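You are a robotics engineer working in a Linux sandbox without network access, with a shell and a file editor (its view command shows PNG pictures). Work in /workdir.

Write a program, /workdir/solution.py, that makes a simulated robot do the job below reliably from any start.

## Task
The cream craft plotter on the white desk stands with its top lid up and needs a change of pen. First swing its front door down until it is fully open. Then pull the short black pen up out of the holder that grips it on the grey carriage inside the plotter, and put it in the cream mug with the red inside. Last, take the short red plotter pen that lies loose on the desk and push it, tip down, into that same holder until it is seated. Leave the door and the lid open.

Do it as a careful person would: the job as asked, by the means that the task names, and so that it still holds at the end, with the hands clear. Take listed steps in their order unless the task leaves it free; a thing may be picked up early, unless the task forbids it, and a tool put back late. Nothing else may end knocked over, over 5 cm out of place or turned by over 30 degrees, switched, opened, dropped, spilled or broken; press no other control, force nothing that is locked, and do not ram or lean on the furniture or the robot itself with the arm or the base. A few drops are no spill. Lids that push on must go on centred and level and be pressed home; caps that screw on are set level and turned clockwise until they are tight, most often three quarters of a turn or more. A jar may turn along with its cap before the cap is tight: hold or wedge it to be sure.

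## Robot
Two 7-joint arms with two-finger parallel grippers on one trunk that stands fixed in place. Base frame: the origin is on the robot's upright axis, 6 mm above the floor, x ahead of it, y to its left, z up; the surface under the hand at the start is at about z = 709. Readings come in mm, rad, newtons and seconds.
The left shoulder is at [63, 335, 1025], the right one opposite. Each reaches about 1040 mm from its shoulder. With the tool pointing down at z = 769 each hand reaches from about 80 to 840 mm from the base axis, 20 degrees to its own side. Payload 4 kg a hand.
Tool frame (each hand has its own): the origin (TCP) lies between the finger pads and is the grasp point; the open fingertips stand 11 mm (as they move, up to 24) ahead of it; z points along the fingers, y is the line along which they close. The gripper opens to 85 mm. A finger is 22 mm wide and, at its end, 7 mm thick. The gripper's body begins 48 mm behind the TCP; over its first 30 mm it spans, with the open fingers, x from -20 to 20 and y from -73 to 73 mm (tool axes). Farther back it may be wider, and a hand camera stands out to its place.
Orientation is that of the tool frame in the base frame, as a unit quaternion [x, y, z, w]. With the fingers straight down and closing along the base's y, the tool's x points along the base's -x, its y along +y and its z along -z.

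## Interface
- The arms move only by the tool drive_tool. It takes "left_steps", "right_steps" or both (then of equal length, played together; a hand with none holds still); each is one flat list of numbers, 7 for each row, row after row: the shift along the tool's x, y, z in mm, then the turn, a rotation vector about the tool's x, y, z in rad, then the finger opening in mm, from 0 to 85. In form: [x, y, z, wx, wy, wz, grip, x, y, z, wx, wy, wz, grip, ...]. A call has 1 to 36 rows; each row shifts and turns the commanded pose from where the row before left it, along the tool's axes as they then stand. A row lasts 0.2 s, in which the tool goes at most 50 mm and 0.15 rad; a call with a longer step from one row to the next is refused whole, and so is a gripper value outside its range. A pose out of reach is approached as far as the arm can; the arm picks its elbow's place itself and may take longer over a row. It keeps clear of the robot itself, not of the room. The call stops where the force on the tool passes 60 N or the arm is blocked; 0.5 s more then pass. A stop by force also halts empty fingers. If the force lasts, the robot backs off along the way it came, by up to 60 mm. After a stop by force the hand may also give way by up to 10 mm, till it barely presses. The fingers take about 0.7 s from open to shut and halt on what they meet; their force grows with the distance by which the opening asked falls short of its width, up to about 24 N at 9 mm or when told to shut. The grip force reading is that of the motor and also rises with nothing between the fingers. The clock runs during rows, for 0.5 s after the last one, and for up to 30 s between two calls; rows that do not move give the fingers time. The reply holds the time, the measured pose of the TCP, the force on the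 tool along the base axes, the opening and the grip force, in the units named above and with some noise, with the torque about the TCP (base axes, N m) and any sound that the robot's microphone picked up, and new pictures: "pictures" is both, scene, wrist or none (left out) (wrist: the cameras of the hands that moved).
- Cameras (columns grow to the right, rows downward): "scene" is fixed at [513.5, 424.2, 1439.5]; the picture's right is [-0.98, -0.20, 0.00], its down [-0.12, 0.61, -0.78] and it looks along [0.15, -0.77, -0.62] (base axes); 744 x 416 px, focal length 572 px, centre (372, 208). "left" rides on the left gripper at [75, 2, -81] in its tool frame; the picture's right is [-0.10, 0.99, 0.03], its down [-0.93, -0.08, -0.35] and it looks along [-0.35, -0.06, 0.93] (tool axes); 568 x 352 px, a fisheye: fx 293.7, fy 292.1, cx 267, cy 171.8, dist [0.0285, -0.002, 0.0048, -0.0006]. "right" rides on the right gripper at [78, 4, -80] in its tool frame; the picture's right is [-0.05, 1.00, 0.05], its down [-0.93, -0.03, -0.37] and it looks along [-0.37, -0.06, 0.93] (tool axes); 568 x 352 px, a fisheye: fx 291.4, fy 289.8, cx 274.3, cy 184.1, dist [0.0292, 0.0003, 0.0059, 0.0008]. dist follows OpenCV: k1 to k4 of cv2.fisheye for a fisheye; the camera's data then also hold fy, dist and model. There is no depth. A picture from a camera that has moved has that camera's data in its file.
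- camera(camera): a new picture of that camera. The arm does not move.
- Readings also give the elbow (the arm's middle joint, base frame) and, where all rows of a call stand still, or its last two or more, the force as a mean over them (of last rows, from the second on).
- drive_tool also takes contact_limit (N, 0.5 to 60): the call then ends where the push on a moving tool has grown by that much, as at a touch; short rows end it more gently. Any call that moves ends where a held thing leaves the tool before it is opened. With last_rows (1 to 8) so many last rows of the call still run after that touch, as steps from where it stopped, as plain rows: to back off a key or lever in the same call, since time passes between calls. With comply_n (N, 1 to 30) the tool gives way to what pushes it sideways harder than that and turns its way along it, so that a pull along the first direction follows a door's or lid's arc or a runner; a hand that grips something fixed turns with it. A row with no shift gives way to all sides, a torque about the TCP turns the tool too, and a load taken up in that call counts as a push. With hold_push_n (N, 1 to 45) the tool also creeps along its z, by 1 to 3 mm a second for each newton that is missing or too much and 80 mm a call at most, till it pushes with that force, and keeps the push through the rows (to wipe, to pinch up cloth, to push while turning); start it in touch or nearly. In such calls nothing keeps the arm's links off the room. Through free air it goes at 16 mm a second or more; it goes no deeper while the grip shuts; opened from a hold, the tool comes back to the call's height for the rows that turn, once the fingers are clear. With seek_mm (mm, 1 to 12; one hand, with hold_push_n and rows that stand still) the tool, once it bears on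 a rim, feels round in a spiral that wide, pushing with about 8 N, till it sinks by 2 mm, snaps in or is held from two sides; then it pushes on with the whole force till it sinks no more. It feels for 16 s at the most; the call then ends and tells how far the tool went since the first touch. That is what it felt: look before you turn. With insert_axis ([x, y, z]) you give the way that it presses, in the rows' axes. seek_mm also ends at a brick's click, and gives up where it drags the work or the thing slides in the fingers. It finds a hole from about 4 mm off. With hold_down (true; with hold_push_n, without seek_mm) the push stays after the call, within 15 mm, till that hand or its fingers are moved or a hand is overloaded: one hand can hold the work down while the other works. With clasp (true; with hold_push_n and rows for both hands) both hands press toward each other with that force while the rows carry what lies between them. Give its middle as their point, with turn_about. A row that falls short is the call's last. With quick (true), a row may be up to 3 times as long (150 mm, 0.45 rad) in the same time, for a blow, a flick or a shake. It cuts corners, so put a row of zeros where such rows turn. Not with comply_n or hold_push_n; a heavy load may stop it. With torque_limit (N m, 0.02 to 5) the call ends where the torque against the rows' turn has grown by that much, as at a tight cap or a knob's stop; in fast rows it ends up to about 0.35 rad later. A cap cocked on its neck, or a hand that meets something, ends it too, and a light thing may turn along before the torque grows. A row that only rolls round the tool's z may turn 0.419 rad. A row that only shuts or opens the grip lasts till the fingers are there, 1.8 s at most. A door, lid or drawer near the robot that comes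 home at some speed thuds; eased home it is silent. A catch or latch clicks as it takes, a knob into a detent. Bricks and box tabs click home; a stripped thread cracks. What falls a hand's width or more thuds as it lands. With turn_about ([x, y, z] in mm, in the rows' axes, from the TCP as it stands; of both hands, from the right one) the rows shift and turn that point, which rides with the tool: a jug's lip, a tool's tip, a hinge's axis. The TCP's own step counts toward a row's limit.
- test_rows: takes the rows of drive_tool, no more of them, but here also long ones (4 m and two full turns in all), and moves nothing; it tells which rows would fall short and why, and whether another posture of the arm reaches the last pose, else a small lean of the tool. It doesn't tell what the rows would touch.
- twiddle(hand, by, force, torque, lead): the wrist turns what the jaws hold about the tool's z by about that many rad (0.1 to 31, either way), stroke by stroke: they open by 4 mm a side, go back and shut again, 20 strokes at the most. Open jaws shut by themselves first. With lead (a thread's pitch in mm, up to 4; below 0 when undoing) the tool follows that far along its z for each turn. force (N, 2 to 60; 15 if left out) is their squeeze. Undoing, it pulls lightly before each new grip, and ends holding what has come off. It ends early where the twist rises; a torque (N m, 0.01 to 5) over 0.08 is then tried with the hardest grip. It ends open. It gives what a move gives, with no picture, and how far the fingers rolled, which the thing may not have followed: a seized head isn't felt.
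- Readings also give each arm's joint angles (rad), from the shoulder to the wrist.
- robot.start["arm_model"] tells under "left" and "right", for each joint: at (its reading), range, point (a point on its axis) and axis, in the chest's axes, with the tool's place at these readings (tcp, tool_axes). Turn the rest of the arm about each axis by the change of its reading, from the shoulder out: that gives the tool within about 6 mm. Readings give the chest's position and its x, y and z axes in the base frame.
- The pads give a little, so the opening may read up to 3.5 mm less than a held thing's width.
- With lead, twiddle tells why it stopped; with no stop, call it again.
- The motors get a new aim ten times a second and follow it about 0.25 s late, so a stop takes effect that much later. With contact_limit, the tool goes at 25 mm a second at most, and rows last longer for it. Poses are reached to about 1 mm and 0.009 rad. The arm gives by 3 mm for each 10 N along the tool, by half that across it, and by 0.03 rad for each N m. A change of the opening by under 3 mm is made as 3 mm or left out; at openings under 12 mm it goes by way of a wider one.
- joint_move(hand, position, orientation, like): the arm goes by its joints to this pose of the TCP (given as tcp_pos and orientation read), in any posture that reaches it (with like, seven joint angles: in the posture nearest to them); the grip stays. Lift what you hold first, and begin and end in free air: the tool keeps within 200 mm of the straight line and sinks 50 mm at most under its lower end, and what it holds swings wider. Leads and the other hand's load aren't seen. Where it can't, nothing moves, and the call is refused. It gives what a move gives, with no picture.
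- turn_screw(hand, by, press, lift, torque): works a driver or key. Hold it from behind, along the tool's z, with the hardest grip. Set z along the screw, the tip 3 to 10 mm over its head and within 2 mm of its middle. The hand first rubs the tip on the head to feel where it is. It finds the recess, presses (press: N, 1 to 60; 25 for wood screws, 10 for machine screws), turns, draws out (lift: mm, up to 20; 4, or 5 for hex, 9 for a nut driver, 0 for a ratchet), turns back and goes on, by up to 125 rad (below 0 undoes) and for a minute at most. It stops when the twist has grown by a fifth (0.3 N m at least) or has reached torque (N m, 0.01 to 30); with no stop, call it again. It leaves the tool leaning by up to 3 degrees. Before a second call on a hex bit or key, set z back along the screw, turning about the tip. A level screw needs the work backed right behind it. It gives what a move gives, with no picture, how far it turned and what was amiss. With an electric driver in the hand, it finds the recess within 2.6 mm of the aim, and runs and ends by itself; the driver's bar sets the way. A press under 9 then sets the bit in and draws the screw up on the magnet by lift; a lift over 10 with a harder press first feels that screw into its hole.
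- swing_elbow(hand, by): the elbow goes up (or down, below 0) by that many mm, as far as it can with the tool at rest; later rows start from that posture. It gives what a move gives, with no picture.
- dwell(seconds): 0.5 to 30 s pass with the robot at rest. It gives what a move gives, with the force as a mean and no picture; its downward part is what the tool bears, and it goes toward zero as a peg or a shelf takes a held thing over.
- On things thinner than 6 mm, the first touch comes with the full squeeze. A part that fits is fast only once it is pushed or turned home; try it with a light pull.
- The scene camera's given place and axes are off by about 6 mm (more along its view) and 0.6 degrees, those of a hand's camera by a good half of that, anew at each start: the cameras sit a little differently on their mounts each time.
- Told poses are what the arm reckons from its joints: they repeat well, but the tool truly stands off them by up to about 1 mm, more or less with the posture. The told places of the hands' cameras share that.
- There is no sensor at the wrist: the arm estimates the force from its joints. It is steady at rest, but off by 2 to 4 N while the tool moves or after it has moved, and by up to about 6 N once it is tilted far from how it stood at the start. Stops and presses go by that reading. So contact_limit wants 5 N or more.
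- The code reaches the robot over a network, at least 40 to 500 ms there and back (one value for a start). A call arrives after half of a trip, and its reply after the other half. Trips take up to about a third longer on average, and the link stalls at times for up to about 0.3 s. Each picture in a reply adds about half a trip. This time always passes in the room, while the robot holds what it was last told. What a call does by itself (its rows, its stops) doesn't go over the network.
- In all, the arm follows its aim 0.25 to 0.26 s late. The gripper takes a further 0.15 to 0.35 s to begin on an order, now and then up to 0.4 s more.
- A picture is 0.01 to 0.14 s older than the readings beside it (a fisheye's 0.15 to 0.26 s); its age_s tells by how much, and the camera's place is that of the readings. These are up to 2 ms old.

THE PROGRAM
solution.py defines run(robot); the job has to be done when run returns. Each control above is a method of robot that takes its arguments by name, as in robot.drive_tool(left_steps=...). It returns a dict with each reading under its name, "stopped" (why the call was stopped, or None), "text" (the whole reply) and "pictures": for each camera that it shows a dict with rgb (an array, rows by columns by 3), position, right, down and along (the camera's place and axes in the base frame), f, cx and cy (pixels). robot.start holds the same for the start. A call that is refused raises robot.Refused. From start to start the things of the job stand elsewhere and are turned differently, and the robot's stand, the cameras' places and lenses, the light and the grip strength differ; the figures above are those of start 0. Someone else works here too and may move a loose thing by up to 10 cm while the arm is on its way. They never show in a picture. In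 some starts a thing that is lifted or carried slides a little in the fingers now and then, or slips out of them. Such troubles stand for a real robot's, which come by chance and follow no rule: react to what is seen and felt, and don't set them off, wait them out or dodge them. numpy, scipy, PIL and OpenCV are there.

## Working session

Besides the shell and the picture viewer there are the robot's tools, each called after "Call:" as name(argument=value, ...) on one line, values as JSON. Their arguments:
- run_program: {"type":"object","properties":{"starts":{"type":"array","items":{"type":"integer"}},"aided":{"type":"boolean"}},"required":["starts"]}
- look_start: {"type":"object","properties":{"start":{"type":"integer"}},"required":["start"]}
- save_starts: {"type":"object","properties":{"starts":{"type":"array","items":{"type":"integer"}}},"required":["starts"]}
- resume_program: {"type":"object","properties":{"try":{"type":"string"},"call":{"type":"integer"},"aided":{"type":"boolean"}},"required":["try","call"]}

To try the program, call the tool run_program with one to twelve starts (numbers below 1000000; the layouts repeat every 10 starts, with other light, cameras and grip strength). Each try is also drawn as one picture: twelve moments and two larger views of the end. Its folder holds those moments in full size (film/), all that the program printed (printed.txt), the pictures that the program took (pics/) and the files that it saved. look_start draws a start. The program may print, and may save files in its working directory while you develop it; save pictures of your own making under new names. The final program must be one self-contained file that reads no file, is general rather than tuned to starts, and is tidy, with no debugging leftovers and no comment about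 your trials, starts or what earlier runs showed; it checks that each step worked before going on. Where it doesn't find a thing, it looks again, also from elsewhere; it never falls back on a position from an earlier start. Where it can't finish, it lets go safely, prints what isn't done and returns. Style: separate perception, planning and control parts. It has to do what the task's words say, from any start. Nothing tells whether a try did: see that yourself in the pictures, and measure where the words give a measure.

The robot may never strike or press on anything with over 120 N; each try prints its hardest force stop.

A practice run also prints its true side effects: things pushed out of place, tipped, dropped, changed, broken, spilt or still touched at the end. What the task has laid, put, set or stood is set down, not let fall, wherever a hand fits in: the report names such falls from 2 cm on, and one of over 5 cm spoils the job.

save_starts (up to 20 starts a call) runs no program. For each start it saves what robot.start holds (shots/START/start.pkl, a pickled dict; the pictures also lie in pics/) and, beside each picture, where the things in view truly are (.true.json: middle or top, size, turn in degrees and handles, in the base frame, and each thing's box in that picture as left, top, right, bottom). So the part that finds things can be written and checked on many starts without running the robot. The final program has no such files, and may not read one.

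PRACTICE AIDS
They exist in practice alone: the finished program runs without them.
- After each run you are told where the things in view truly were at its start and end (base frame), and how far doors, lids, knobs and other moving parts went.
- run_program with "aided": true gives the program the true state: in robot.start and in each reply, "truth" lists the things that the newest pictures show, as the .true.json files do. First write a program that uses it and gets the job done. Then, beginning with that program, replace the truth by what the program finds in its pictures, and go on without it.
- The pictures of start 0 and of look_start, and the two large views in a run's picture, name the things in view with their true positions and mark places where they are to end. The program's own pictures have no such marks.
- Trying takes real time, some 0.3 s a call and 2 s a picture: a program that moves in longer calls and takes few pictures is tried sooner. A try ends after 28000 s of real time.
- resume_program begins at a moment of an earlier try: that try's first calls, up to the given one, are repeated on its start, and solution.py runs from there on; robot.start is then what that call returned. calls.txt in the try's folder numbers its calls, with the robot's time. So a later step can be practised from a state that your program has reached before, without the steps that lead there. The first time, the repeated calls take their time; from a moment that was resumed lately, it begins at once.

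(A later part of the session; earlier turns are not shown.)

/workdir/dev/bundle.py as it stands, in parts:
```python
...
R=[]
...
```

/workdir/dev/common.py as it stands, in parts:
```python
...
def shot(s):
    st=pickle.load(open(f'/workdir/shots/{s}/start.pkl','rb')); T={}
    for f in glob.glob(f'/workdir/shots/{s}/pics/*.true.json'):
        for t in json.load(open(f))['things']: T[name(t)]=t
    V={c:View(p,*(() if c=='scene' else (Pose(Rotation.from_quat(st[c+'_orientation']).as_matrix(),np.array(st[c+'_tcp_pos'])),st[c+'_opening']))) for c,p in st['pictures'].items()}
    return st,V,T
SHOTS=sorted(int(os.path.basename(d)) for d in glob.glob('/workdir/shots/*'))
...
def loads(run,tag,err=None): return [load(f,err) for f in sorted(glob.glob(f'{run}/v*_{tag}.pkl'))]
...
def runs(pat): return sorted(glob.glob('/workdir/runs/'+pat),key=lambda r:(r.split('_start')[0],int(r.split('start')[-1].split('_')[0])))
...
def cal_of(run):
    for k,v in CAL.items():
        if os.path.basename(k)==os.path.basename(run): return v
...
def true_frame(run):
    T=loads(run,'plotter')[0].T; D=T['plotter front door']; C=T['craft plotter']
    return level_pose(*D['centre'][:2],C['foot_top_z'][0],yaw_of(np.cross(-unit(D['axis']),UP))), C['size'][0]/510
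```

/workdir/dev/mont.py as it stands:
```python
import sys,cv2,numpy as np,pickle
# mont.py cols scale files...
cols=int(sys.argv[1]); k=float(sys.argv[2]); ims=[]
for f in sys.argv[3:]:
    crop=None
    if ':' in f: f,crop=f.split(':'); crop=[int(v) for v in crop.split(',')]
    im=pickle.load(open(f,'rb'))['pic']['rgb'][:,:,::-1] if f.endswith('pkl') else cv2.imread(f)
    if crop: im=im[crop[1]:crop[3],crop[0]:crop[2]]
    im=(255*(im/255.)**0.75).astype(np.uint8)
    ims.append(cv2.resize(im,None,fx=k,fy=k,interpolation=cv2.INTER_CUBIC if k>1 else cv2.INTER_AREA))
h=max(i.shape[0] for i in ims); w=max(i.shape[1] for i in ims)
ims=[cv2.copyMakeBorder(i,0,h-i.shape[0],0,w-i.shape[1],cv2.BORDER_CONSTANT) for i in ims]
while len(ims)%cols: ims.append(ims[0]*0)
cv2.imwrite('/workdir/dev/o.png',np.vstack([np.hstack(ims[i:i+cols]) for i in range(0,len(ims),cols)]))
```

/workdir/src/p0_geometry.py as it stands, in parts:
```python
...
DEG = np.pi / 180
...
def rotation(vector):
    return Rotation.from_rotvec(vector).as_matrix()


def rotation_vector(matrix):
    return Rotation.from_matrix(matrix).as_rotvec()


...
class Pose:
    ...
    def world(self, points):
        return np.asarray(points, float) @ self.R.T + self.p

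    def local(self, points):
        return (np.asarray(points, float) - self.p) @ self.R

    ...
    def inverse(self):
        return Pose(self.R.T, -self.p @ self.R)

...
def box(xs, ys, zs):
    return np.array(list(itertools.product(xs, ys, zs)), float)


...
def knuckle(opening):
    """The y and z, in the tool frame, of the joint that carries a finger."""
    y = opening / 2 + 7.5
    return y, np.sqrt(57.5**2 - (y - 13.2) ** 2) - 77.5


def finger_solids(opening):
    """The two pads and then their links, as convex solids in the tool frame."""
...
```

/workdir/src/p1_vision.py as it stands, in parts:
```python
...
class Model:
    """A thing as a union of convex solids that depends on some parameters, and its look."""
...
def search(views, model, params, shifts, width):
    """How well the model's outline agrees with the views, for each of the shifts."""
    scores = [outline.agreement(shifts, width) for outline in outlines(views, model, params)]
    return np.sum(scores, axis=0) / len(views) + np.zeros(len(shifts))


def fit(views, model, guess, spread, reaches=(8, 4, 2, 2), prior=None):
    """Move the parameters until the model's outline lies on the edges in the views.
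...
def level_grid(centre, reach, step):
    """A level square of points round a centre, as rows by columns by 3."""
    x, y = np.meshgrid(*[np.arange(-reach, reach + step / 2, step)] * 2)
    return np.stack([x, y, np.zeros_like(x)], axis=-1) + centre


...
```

View /workdir/dev/o.png

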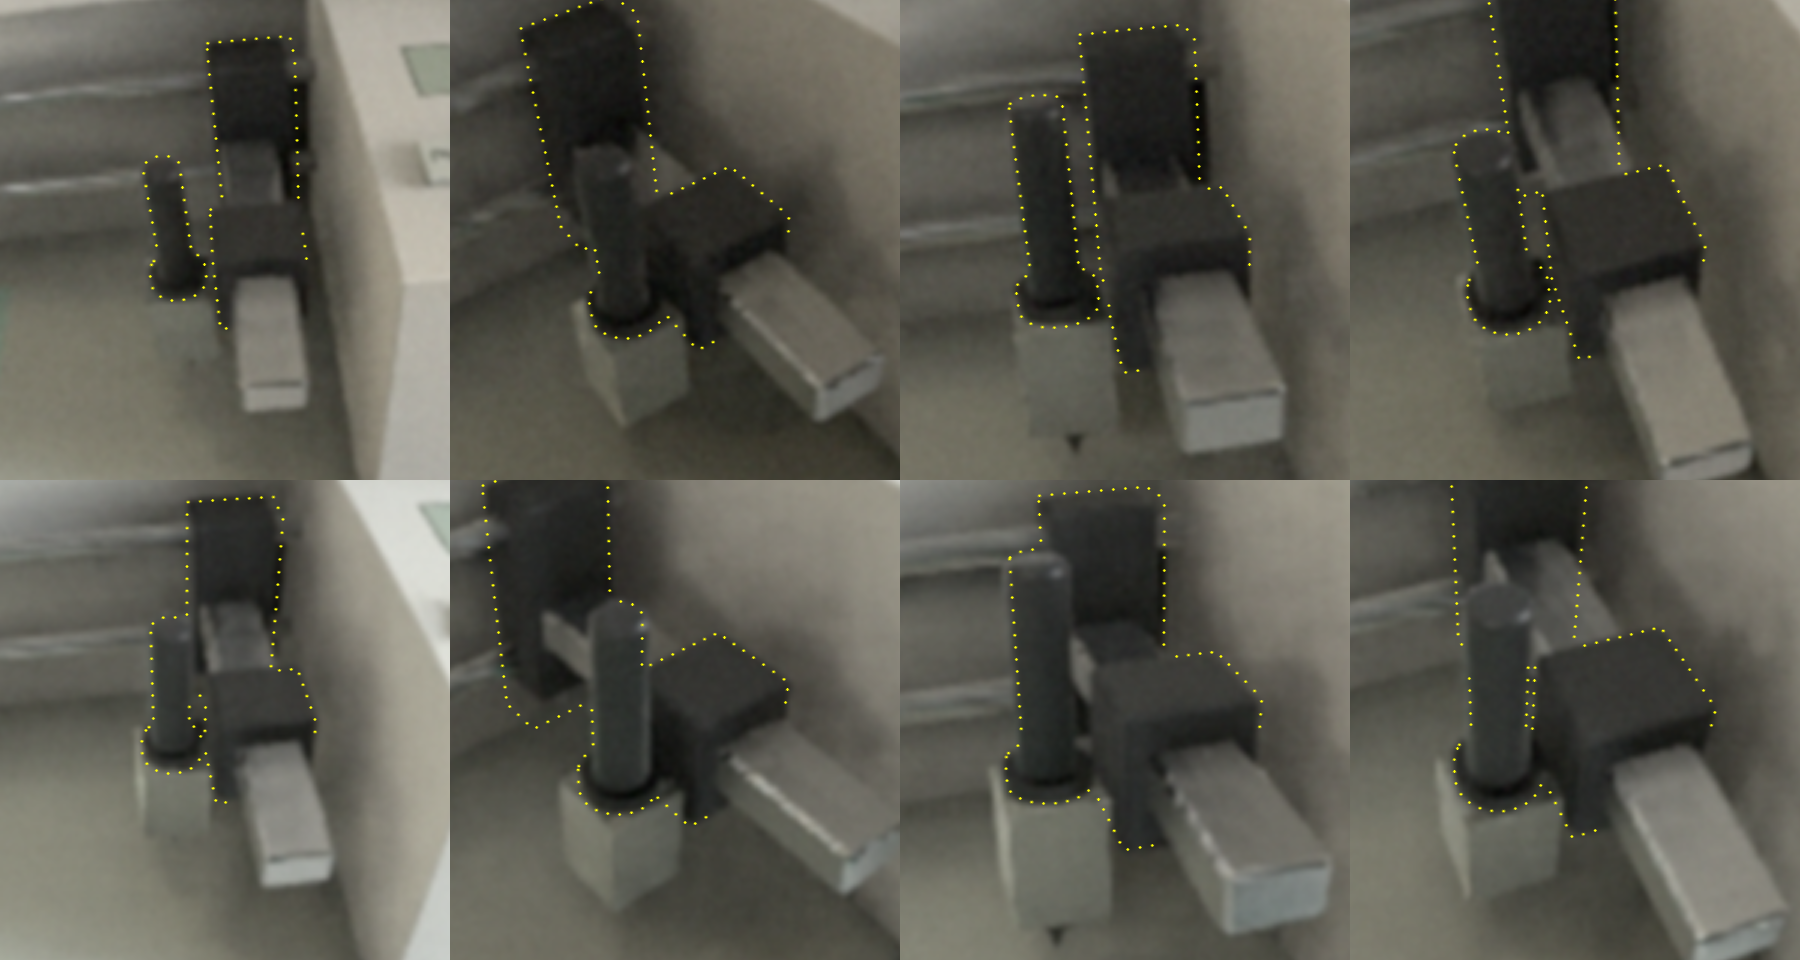

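```bash
cd /workdir
cat > dev/t_pads.py <<'E'
exec(open('/workdir/dev/common.py').read())
import copy
def pads(opening):
    y,z=knuckle(opening); ys=(y-7.2,y-5.6)
    b=np.vstack([box((-10.8,10.8),ys,(z+7.2,z+41.5)),box((-7.8,7.8),ys,[z+44.5])])
    return [b,b*[1,-1,1]]
def brightness(rgb): return np.sqrt(rgb.max(-1)/40)
def own(v):
    w=copy.copy(v); w.pose=w.told=v.tool.inverse()@v.told; w.tool=None; return w
def padcal(views):
    W=[own(v) for v in views]; m=W[0].told; op=np.mean([v.opening for v in views])
    def move(e): return m@Pose(rotation(e[3:6]),e[:3]).inverse()@m.inverse()
    sol=lambda e:[move(e).world(s) for s in pads(op)]
    M=Model(sol,brightness,-0.05,tuple(finger_solids(op)[4:]))
    sh=level_grid(np.zeros(3),9,.75).reshape(-1,3); sh=np.vstack([sh+[0,0,z] for z in np.arange(-9,10,1.5)])
    e=np.zeros(6); e[:3]=sh[search(W,M,e,-sh@m.R.T,2).argmax()]
    return fit(W,M,e,[3.5]*3+[.006]*3,(4,3,2,2),prior=np.zeros(6))
for sel in (slice(2,6),slice(3,5),slice(2,3),slice(6,14)):
  out=[]
  for run in runs('007_*'):
    V=[v for v in loads(run,'*') if v.cam=='left'][sel]
    err=cal_of(run)[1]
    e,q=padcal(V); m=own(V[0]).told
    d=m@Pose(rotation(e[3:]),e[:3])@Pose(rotation(err[3:]),err[:3]).inverse()@m.inverse()
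    out.append([*d.p,*(d.world([-30,0,200])-[-30,0,200]),*rotation_vector(d.R)/DEG,q])
  print(np.array(out))
E
python3 dev/t_pads.py
```

```text
[[-0.1   0.14  0.02  0.27 -0.28  0.07  0.11  0.11  0.1   0.87]
 [-0.16 -0.04  0.14 -0.2   0.32  0.13 -0.08 -0.01 -0.13  1.  ]
 [-0.05  0.03  0.06  0.66  0.18  0.17 -0.04  0.2  -0.04  0.96]
 [-0.02 -0.05 -0.01  0.35 -0.1   0.04 -0.01  0.11  0.14  0.81]
 [-0.09 -0.06  0.17  0.91  0.78  0.32 -0.24  0.29 -0.04  0.96]
 [-0.2  -0.05  0.3  -0.22 -0.24  0.3   0.05 -0.    0.01  0.97]
 [-0.14  0.04 -0.03  0.15 -0.16  0.01  0.07  0.08 -0.12  0.98]
 [-0.08 -0.01 -0.09  0.14 -0.13 -0.06  0.04  0.06 -0.01  0.87]]
[[-0.08  0.19 -0.15  0.43  0.06 -0.08  0.02  0.14  0.1   0.98]
 [-0.27  0.01  0.09 -0.32  0.38  0.08 -0.09 -0.02 -0.13  1.  ]
 [-0.11  0.11  0.34  0.67  0.06  0.45  0.01  0.22  0.    0.97]
 [-0.2   0.08 -0.31 -0.15  0.17 -0.31 -0.05  0.01  0.15  0.77]
 [-0.12 -0.38  0.05  0.74 -0.2   0.18 -0.05  0.25 -0.03  1.  ]
 [-0.2  -0.05  0.32 -0.28 -0.36  0.31  0.09 -0.02 -0.    0.99]
 [-0.24  0.34 -0.56  0.26  0.15 -0.48  0.03  0.14  0.14  0.94]
 [ 0.2  -0.43 -0.3   0.14 -0.28 -0.3  -0.06 -0.02  0.13  0.88]]
[[-1.   -0.16  0.84 -0.52 -0.44  0.91  0.08  0.14  0.01  0.93]
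 [-0.01 -0.22 -0.03  0.01  0.04 -0.03 -0.06  0.   -0.11  0.99]
 [-0.25 -0.12 -0.2   0.45  0.05 -0.1  -0.05  0.2   0.03  0.94]
 [-0.18 -0.13  0.06  0.02  0.    0.09 -0.07  0.06  0.18  0.92]
 [-0.27  0.15  0.12  0.3   1.14  0.2  -0.28  0.16 -0.06  0.91]
 [-0.26  0.26 -0.27 -0.34 -0.26 -0.28  0.14 -0.02  0.05  0.99]
 [-0.08  0.08  0.03  0.1  -0.55  0.06  0.17  0.05  0.09  0.94]
 [ 0.02  0.01 -0.05  0.12 -0.34 -0.03  0.1   0.03 -0.03  0.99]]Traceback (most recent call last):
  File "/workdir/dev/t_pads.py", line 23, in <module>
    e,q=padcal(V); m=own(V[0]).told
        ~~~~~~^^^
  File "/workdir/dev/t_pads.py", line 11, in padcal
    W=[own(v) for v in views]; m=W[0].told; op=np.mean([v.opening for v in views])
                                 ~^^^
IndexError: list index out of range
```

```bash
cd /workdir; python3 dev/mont.py 4 0.82 runs/007_start0/v*_mug.pkl runs/007_start0/v*_red.pkl runs/007_start2/v*_mug.pkl $(ls runs/007_start2/v*_red.pkl | tail -2) runs/007_start5/v*_mug.pkl $(ls runs/007_start5/v*_red.pkl | tail -2) runs/007_start7/v*_mug.pkl $(ls runs/007_start7/v*_red.pkl | tail -2)
```

```text
(no output)
```

View /workdir/dev/o.png

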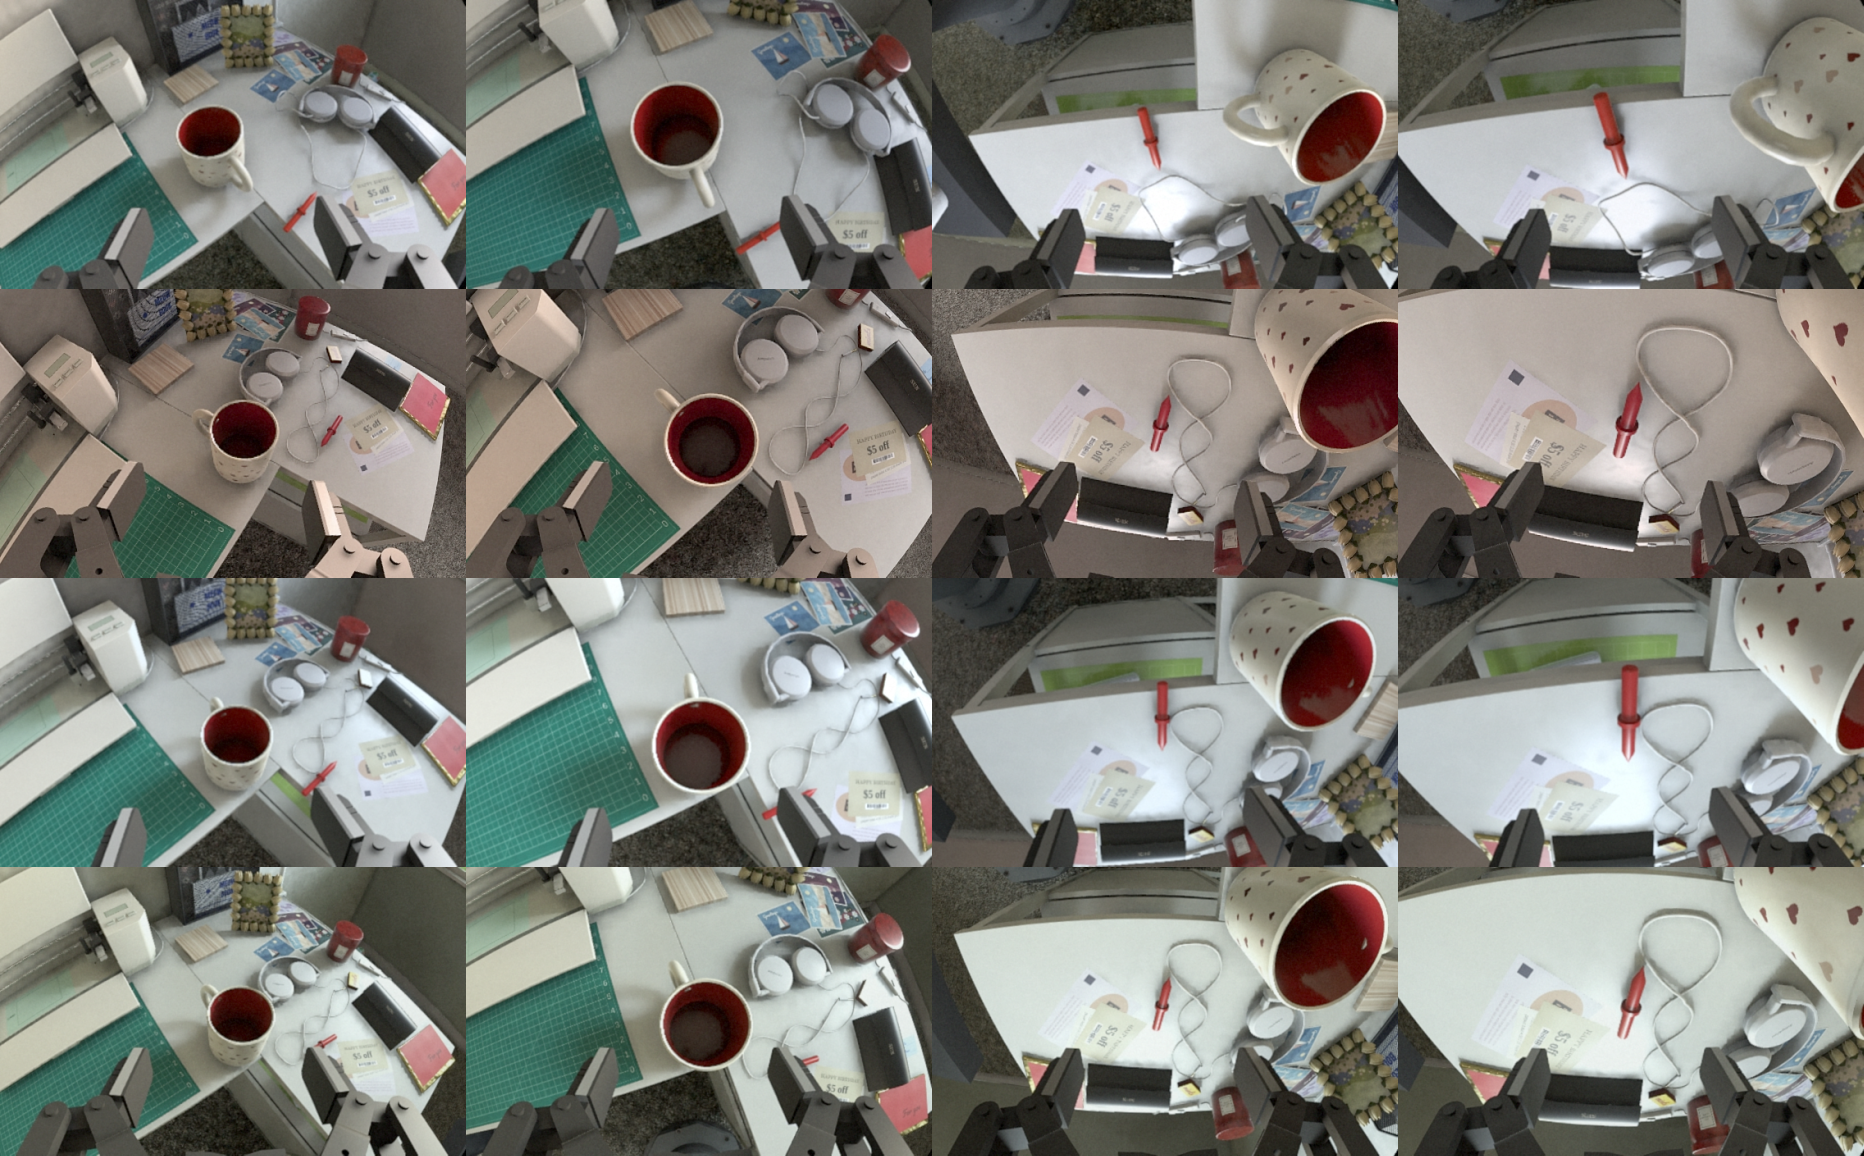

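```bash
cd /workdir && cat > dev/g3.py <<'E'
exec(open('/workdir/dev/common.py').read())
acc={}
for run in runs('007_*'):
    F,s=true_frame(run); T={}
    for v in loads(run,'*'):
        for k,t in v.T.items(): T.setdefault(k,t)
    for k,t in T.items():
        if 'foot_top_z' in t and (t['foot_top_z'][1]-F.p[2]>35 or 'pen' in k): acc.setdefault(k,[]).append([*F.local(t['centre'])[:2],*(np.array(t['foot_top_z'])-F.p[2]),*t['size']])
    print(run[-1],'shoulders',F.local([[63,335,1025],[63,-335,1025]]).round().ravel(),'mug',F.local(T['heart mug']['centre']).round()[:2],'pen',F.local(T['plotter pen_flat']['centre']).round()[:2])
for k,a in acc.items():
    a=np.array(a); print('%-24s'%k,len(a),a.min(0)[:4].round(),a.max(0)[:4].round(),a.mean(0)[4:].round())
M=[]
for s in SHOTS:
    st,V,T=shot(s)
    for c in ('left','right'): m=V[c].tool.inverse()@V[c].pose; M.append([*m.p,*m.R[:,2],V[c].focal[0]])
M=np.array(M); print(M.min(0),M.max(0),M.std(0))
print(st['arm_model']['left']['range'],st['arm_model']['right']['range'])
E
python3 dev/g3.py
```

```text
0 shoulders [-811.  281.  316. -744. -386.  316.] mug [-222. -290.] pen [-358. -338.]
1 shoulders [-757.  228.  340. -710. -441.  340.] mug [-235. -269.] pen [-360. -392.]
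2 shoulders [-533.  543.  297. -975.   40.  297.] mug [-229. -292.] pen [-367. -416.]
4 shoulders [-848.  214.  317. -808. -455.  317.] mug [-156. -271.] pen [-362. -338.]
5 shoulders [-833.  237.  311. -886. -431.  311.] mug [-231. -268.] pen [-364. -342.]
6 shoulders [-506.  620.  317. -967.  133.  317.] mug [-235. -278.] pen [-364. -337.]
7 shoulders [-725.  229.  320. -799. -436.  320.] mug [-231. -283.] pen [-357. -404.]
8 shoulders [-749.  266.  317. -830. -399.  317.] mug [-228. -280.] pen [-352. -404.]
plotter pen_up           8 [  58. -133.   27.  107.] [  62. -125.   29.  113.] [17. 17. 82.]
heart mug                8 [-235. -292.    0.   91.] [-156. -268.    0.  106.] [137.  92. 100.]
plotter pen_flat         8 [-367. -416.   -7.   20.] [-352. -337.   -5.   23.] [17. 17. 82.]
headphones               1 [-263. -548.    0.   40.] [-263. -548.    0.   40.] [154.  97.  27.]
glasses case             8 [-419. -591.    0.   40.] [-396. -560.    0.   47.] [ 85. 140.  42.]
candle lid               6 [-228. -653.   68.   81.] [-216. -619.   72.   85.] [71. 71. 13.]
craft plotter            8 [ 69. -11.   0. 125.] [ 73. -10.   0. 133.] [511. 150. 129.]
weeding pick             8 [ 83. 190.  68. 172.] [ 87. 200.  72. 181.] [ 10.  10. 113.]
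vinyl scraper card       8 [ 67. 209.  70. 137.] [ 70. 220.  74. 145.] [34.  3. 81.]
sticker book             6 [  81. -418.    3.  177.] [  87. -396.    3.  188.] [114.   8. 179.]
stiff dust cover         2 [ 67. 448.   0. 298.] [ 70. 459.   0. 307.] [429. 167. 302.]
sewing machine           1 [ 83. 459.   0. 285.] [ 83. 459.   0. 285.] [332. 108. 286.]
[ 73.94  -5.96 -87.11  -0.51  -0.07   0.86 268.7 ] [ 86.1    6.16 -79.76  -0.35   0.07   0.94 317.5 ] [ 3.15  3.71  2.23  0.05  0.04  0.02 11.84]
[[-3.05433, 3.05433], [-2.19911, 2.19911], [-3.05433, 3.05433], [0.03491, 2.53073], [-3.05433, 3.05433], [-2.04204, 2.04204], [-3.05433, 3.05433]] [[-3.05433, 3.05433], [-2.19911, 2.19911], [-3.05433, 3.05433], [0.03491, 2.53073], [-3.05433, 3.05433], [-2.04204, 2.04204], [-3.05433, 3.05433]]
```

```bash
cd /workdir && cat > dev/g3.py <<'E'
exec(open('/workdir/dev/common.py').read())
for s in (0,1,2,6):
    st,V,T=shot(s)
    for c in ('left','right'):
        m=st['arm_model'][c]; A=np.array(m['axis']); R=np.array(m['tool_axes']).T; q=np.array(m['at']); P=np.array(m['point'])
        for j in range(6,-1,-1): R=rotation(-q[j]*A[j])@R
        print(s,c,q,'zero-pose tool x',R[:,0],'z',R[:,2],'sgn',np.sign(A[6]@np.array(m['tool_axes'])[2]),[l for l in st['text'].split('\n') if c+' joints allow' in l])
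print(np.array(m['point']),np.array(m['axis']),m['tcp'])
E
python3 dev/g3.py; grep -h "r move" runs/007_start2/printed.txt | cut -c1-170; grep -h "l move" runs/007_start0/printed.txt | sed 's/F=.*ez/ez/' | cut -c1-170
```

```text
0 left [ 0.53  0.3  -0.27  1.54  0.08  1.31  2.33] zero-pose tool x [-1. -0. -0.] z [-0.  0.  1.] sgn 1.0 []
0 right [-0.78  0.59 -1.52  1.45  0.59  1.64  2.46] zero-pose tool x [-1. -0.  0.] z [0. 0. 1.] sgn -1.0 []
1 left [ 0.02  0.59 -0.65  1.34  0.35  1.33  2.47] zero-pose tool x [-1.  0.  0.] z [0. 0. 1.] sgn 1.0 []
1 right [-0.5   0.36 -1.21  1.5   0.34  1.51  2.43] zero-pose tool x [-1. -0. -0.] z [-0.  0.  1.] sgn -1.0 []
2 left [-0.95  0.09 -0.05  1.63  0.    1.43 -2.25] zero-pose tool x [-1. -0. -0.] z [-0.  0.  1.] sgn 1.0 []
2 right [ 0.15  0.38 -0.55  1.4   0.2   1.42  2.44] zero-pose tool x [-1.  0.  0.] z [0. 0. 1.] sgn -1.0 []
6 left [-0.61  0.66 -1.41  1.51  0.65  1.52  2.35] zero-pose tool x [-1. -0. -0.] z [-0. -0.  1.] sgn 1.0 []
6 right [ 0.12  0.38 -0.57  1.44  0.2   1.38  2.45] zero-pose tool x [-1.  0. -0.] z [-0.  0.  1.] sgn -1.0 []
[[  60.  -330.  -128.4]
 [  60.6 -335.3    0. ]
 [ 138.5 -332.6  195.5]
 [ 211.8 -318.6  392.3]
 [ 365.4 -182.9  353.8]
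 [ 445.3 -116.3  333.6]
 [ 445.3 -116.3  166.2]] [[ 0.    0.    1.  ]
 [-0.12  0.99  0.  ]
 [-0.37 -0.04 -0.93]
 [-0.6   0.78  0.2 ]
 [-0.76 -0.63  0.19]
 [-0.64  0.77 -0.  ]
 [-0.    0.    1.  ]] [445.4, -116.3, 24.1]
  #1 t=5 r move p=[299.7, -519.7, 1130.2] F=[0.8, 0.7, 0.5] o=85.1 ez=1331 q=[-1.7, 0.8, -2.1, 1.6, 0.7, 1.9, 2.8]
  #30 t=69 r move<see p=[713.7, -46.4, 1002.9] F=[-1.7, -0.5, -0.1] o=85.1 ez=1325 q=[0.7, 0.8, -0.2, 1.3, 1.2, 1.0, -1.8]
  #32 t=71 r move<see p=[788.1, -89.8, 950.3] F=[-1.3, 1.5, 0.6] o=85.1 ez=1286 q=[0.2, 0.9, -0.5, 1.0, 1.0, 0.9, -1.1]
  #34 t=74 r move<see p=[808.5, -288.8, 929.7] F=[-0.8, 1.4, 1.4] o=85.1 ez=1241 q=[-0.2, 1.0, -0.8, 0.8, 0.7, 1.2, -0.2]
  #36 t=78 r move<see p=[778.7, -215.5, 872.8] F=[-0.5, -0.2, -0.4] o=85.1 ez=1175 q=[0.1, 1.2, -0.9, 0.6, 1.1, 1.5, 1.8]
  #38 t=80 r move<see p=[806.5, -255.0, 811.0] F=[-0.6, 0.9, 0.1] o=85.1 ez=1148 q=[0.0, 1.3, -0.8, 0.6, 1.1, 1.3, 1.7]
  #2 t=5 l move<see p=[585.5, 34.1, 919.5] ez=1361 q=[0.5, 0.6, -0.1, 1.4, 0.3, 0.9, 2.3]
  #4 t=9 l move<see p=[593.4, -36.0, 962.2] ez=1343 q=[0.8, 0.7, 0.2, 1.1, -0.0, 1.1, 1.1]
  #6 t=13 l move<see p=[636.6, -0.7, 932.0] ez=1338 q=[1.0, 0.7, 0.6, 1.4, -0.3, 0.7, -0.3]
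  #8 t=15 l move<see p=[637.4, -55.8, 981.6] ez=1287 q=[1.4, 0.9, 1.1, 1.5, -0.2, 0.5, -0.7]
  #10 t=18 l move<see p=[591.4, 43.5, 886.8] ez=1243 q=[1.1, 1.0, 0.7, 2.3, -0.1, -1.2, -0.6]
  #12 t=20 l move<see p=[723.1, -35.2, 929.7] ez=1250 q=[1.2, 1.0, 0.9, 1.6, -0.5, -0.2, -0.4]
  #14 t=23 l move p=[863.6, -32.1, 890.3] ez=1196 q=[0.6, 1.1, 0.4, 0.7, -0.3, 0.7, -0.1]
  #15 t=29 l move p=[761.3, -21.7, 779.1] ez=1226 q=[0.7, 1.1, 0.3, 1.3, -0.3, 0.2, -0.1]
  #16 t=31 l move p=[761.0, -21.3, 860.2] ez=1270 q=[0.7, 0.9, 0.4, 1.3, -0.4, 0.3, -0.1]
  #17 t=33 l move<see p=[671.8, -31.0, 899.2] ez=1270 q=[1.2, 0.9, 0.8, 1.8, -0.6, -0.2, -0.2]
  #19 t=35 l move<see p=[755.3, -160.7, 853.3] ez=1068 q=[1.3, 1.5, 1.2, 1.2, -0.9, 0.2, -0.5]
  #21 t=38 l move<see p=[811.1, -116.6, 812.1] ez=1180 q=[0.4, 1.2, -0.1, 1.2, 0.2, -0.4, -0.0]
  #23 t=41 l move<see p=[809.9, -153.9, 777.0] ez=1070 q=[0.8, 1.5, 0.2, 1.0, -0.9, -0.8, 0.4]
  #25 t=43 l move<see p=[817.3, -146.5, 807.3] ez=1162 q=[0.8, 1.2, 0.3, 1.0, -1.4, -0.2, 1.0]
  #27 t=46 l move p=[716.6, -136.4, 887.5] ez=1273 q=[0.9, 0.9, 0.2, 1.4, -1.1, -0.3, 0.8]
  #28 t=48 l move<see p=[458.1, -199.3, 964.7] ez=1385 q=[1.0, 0.5, -0.0, 1.9, -0.9, -0.4, 0.7]
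  #30 t=52 l move<see p=[520.7, -270.6, 924.0] ez=1212 q=[1.5, 1.1, 1.2, 1.2, -1.0, 0.9, -0.0]
  #32 t=57 l move<see p=[470.2, -270.3, 868.9] ez=1174 q=[1.2, 1.2, 1.2, 0.8, -1.3, 1.5, -2.0]
  #34 t=59 l move<see p=[462.6, -308.3, 802.3] ez=1139 q=[1.2, 1.3, 1.1, 0.8, -1.4, 1.3, -1.9]
```

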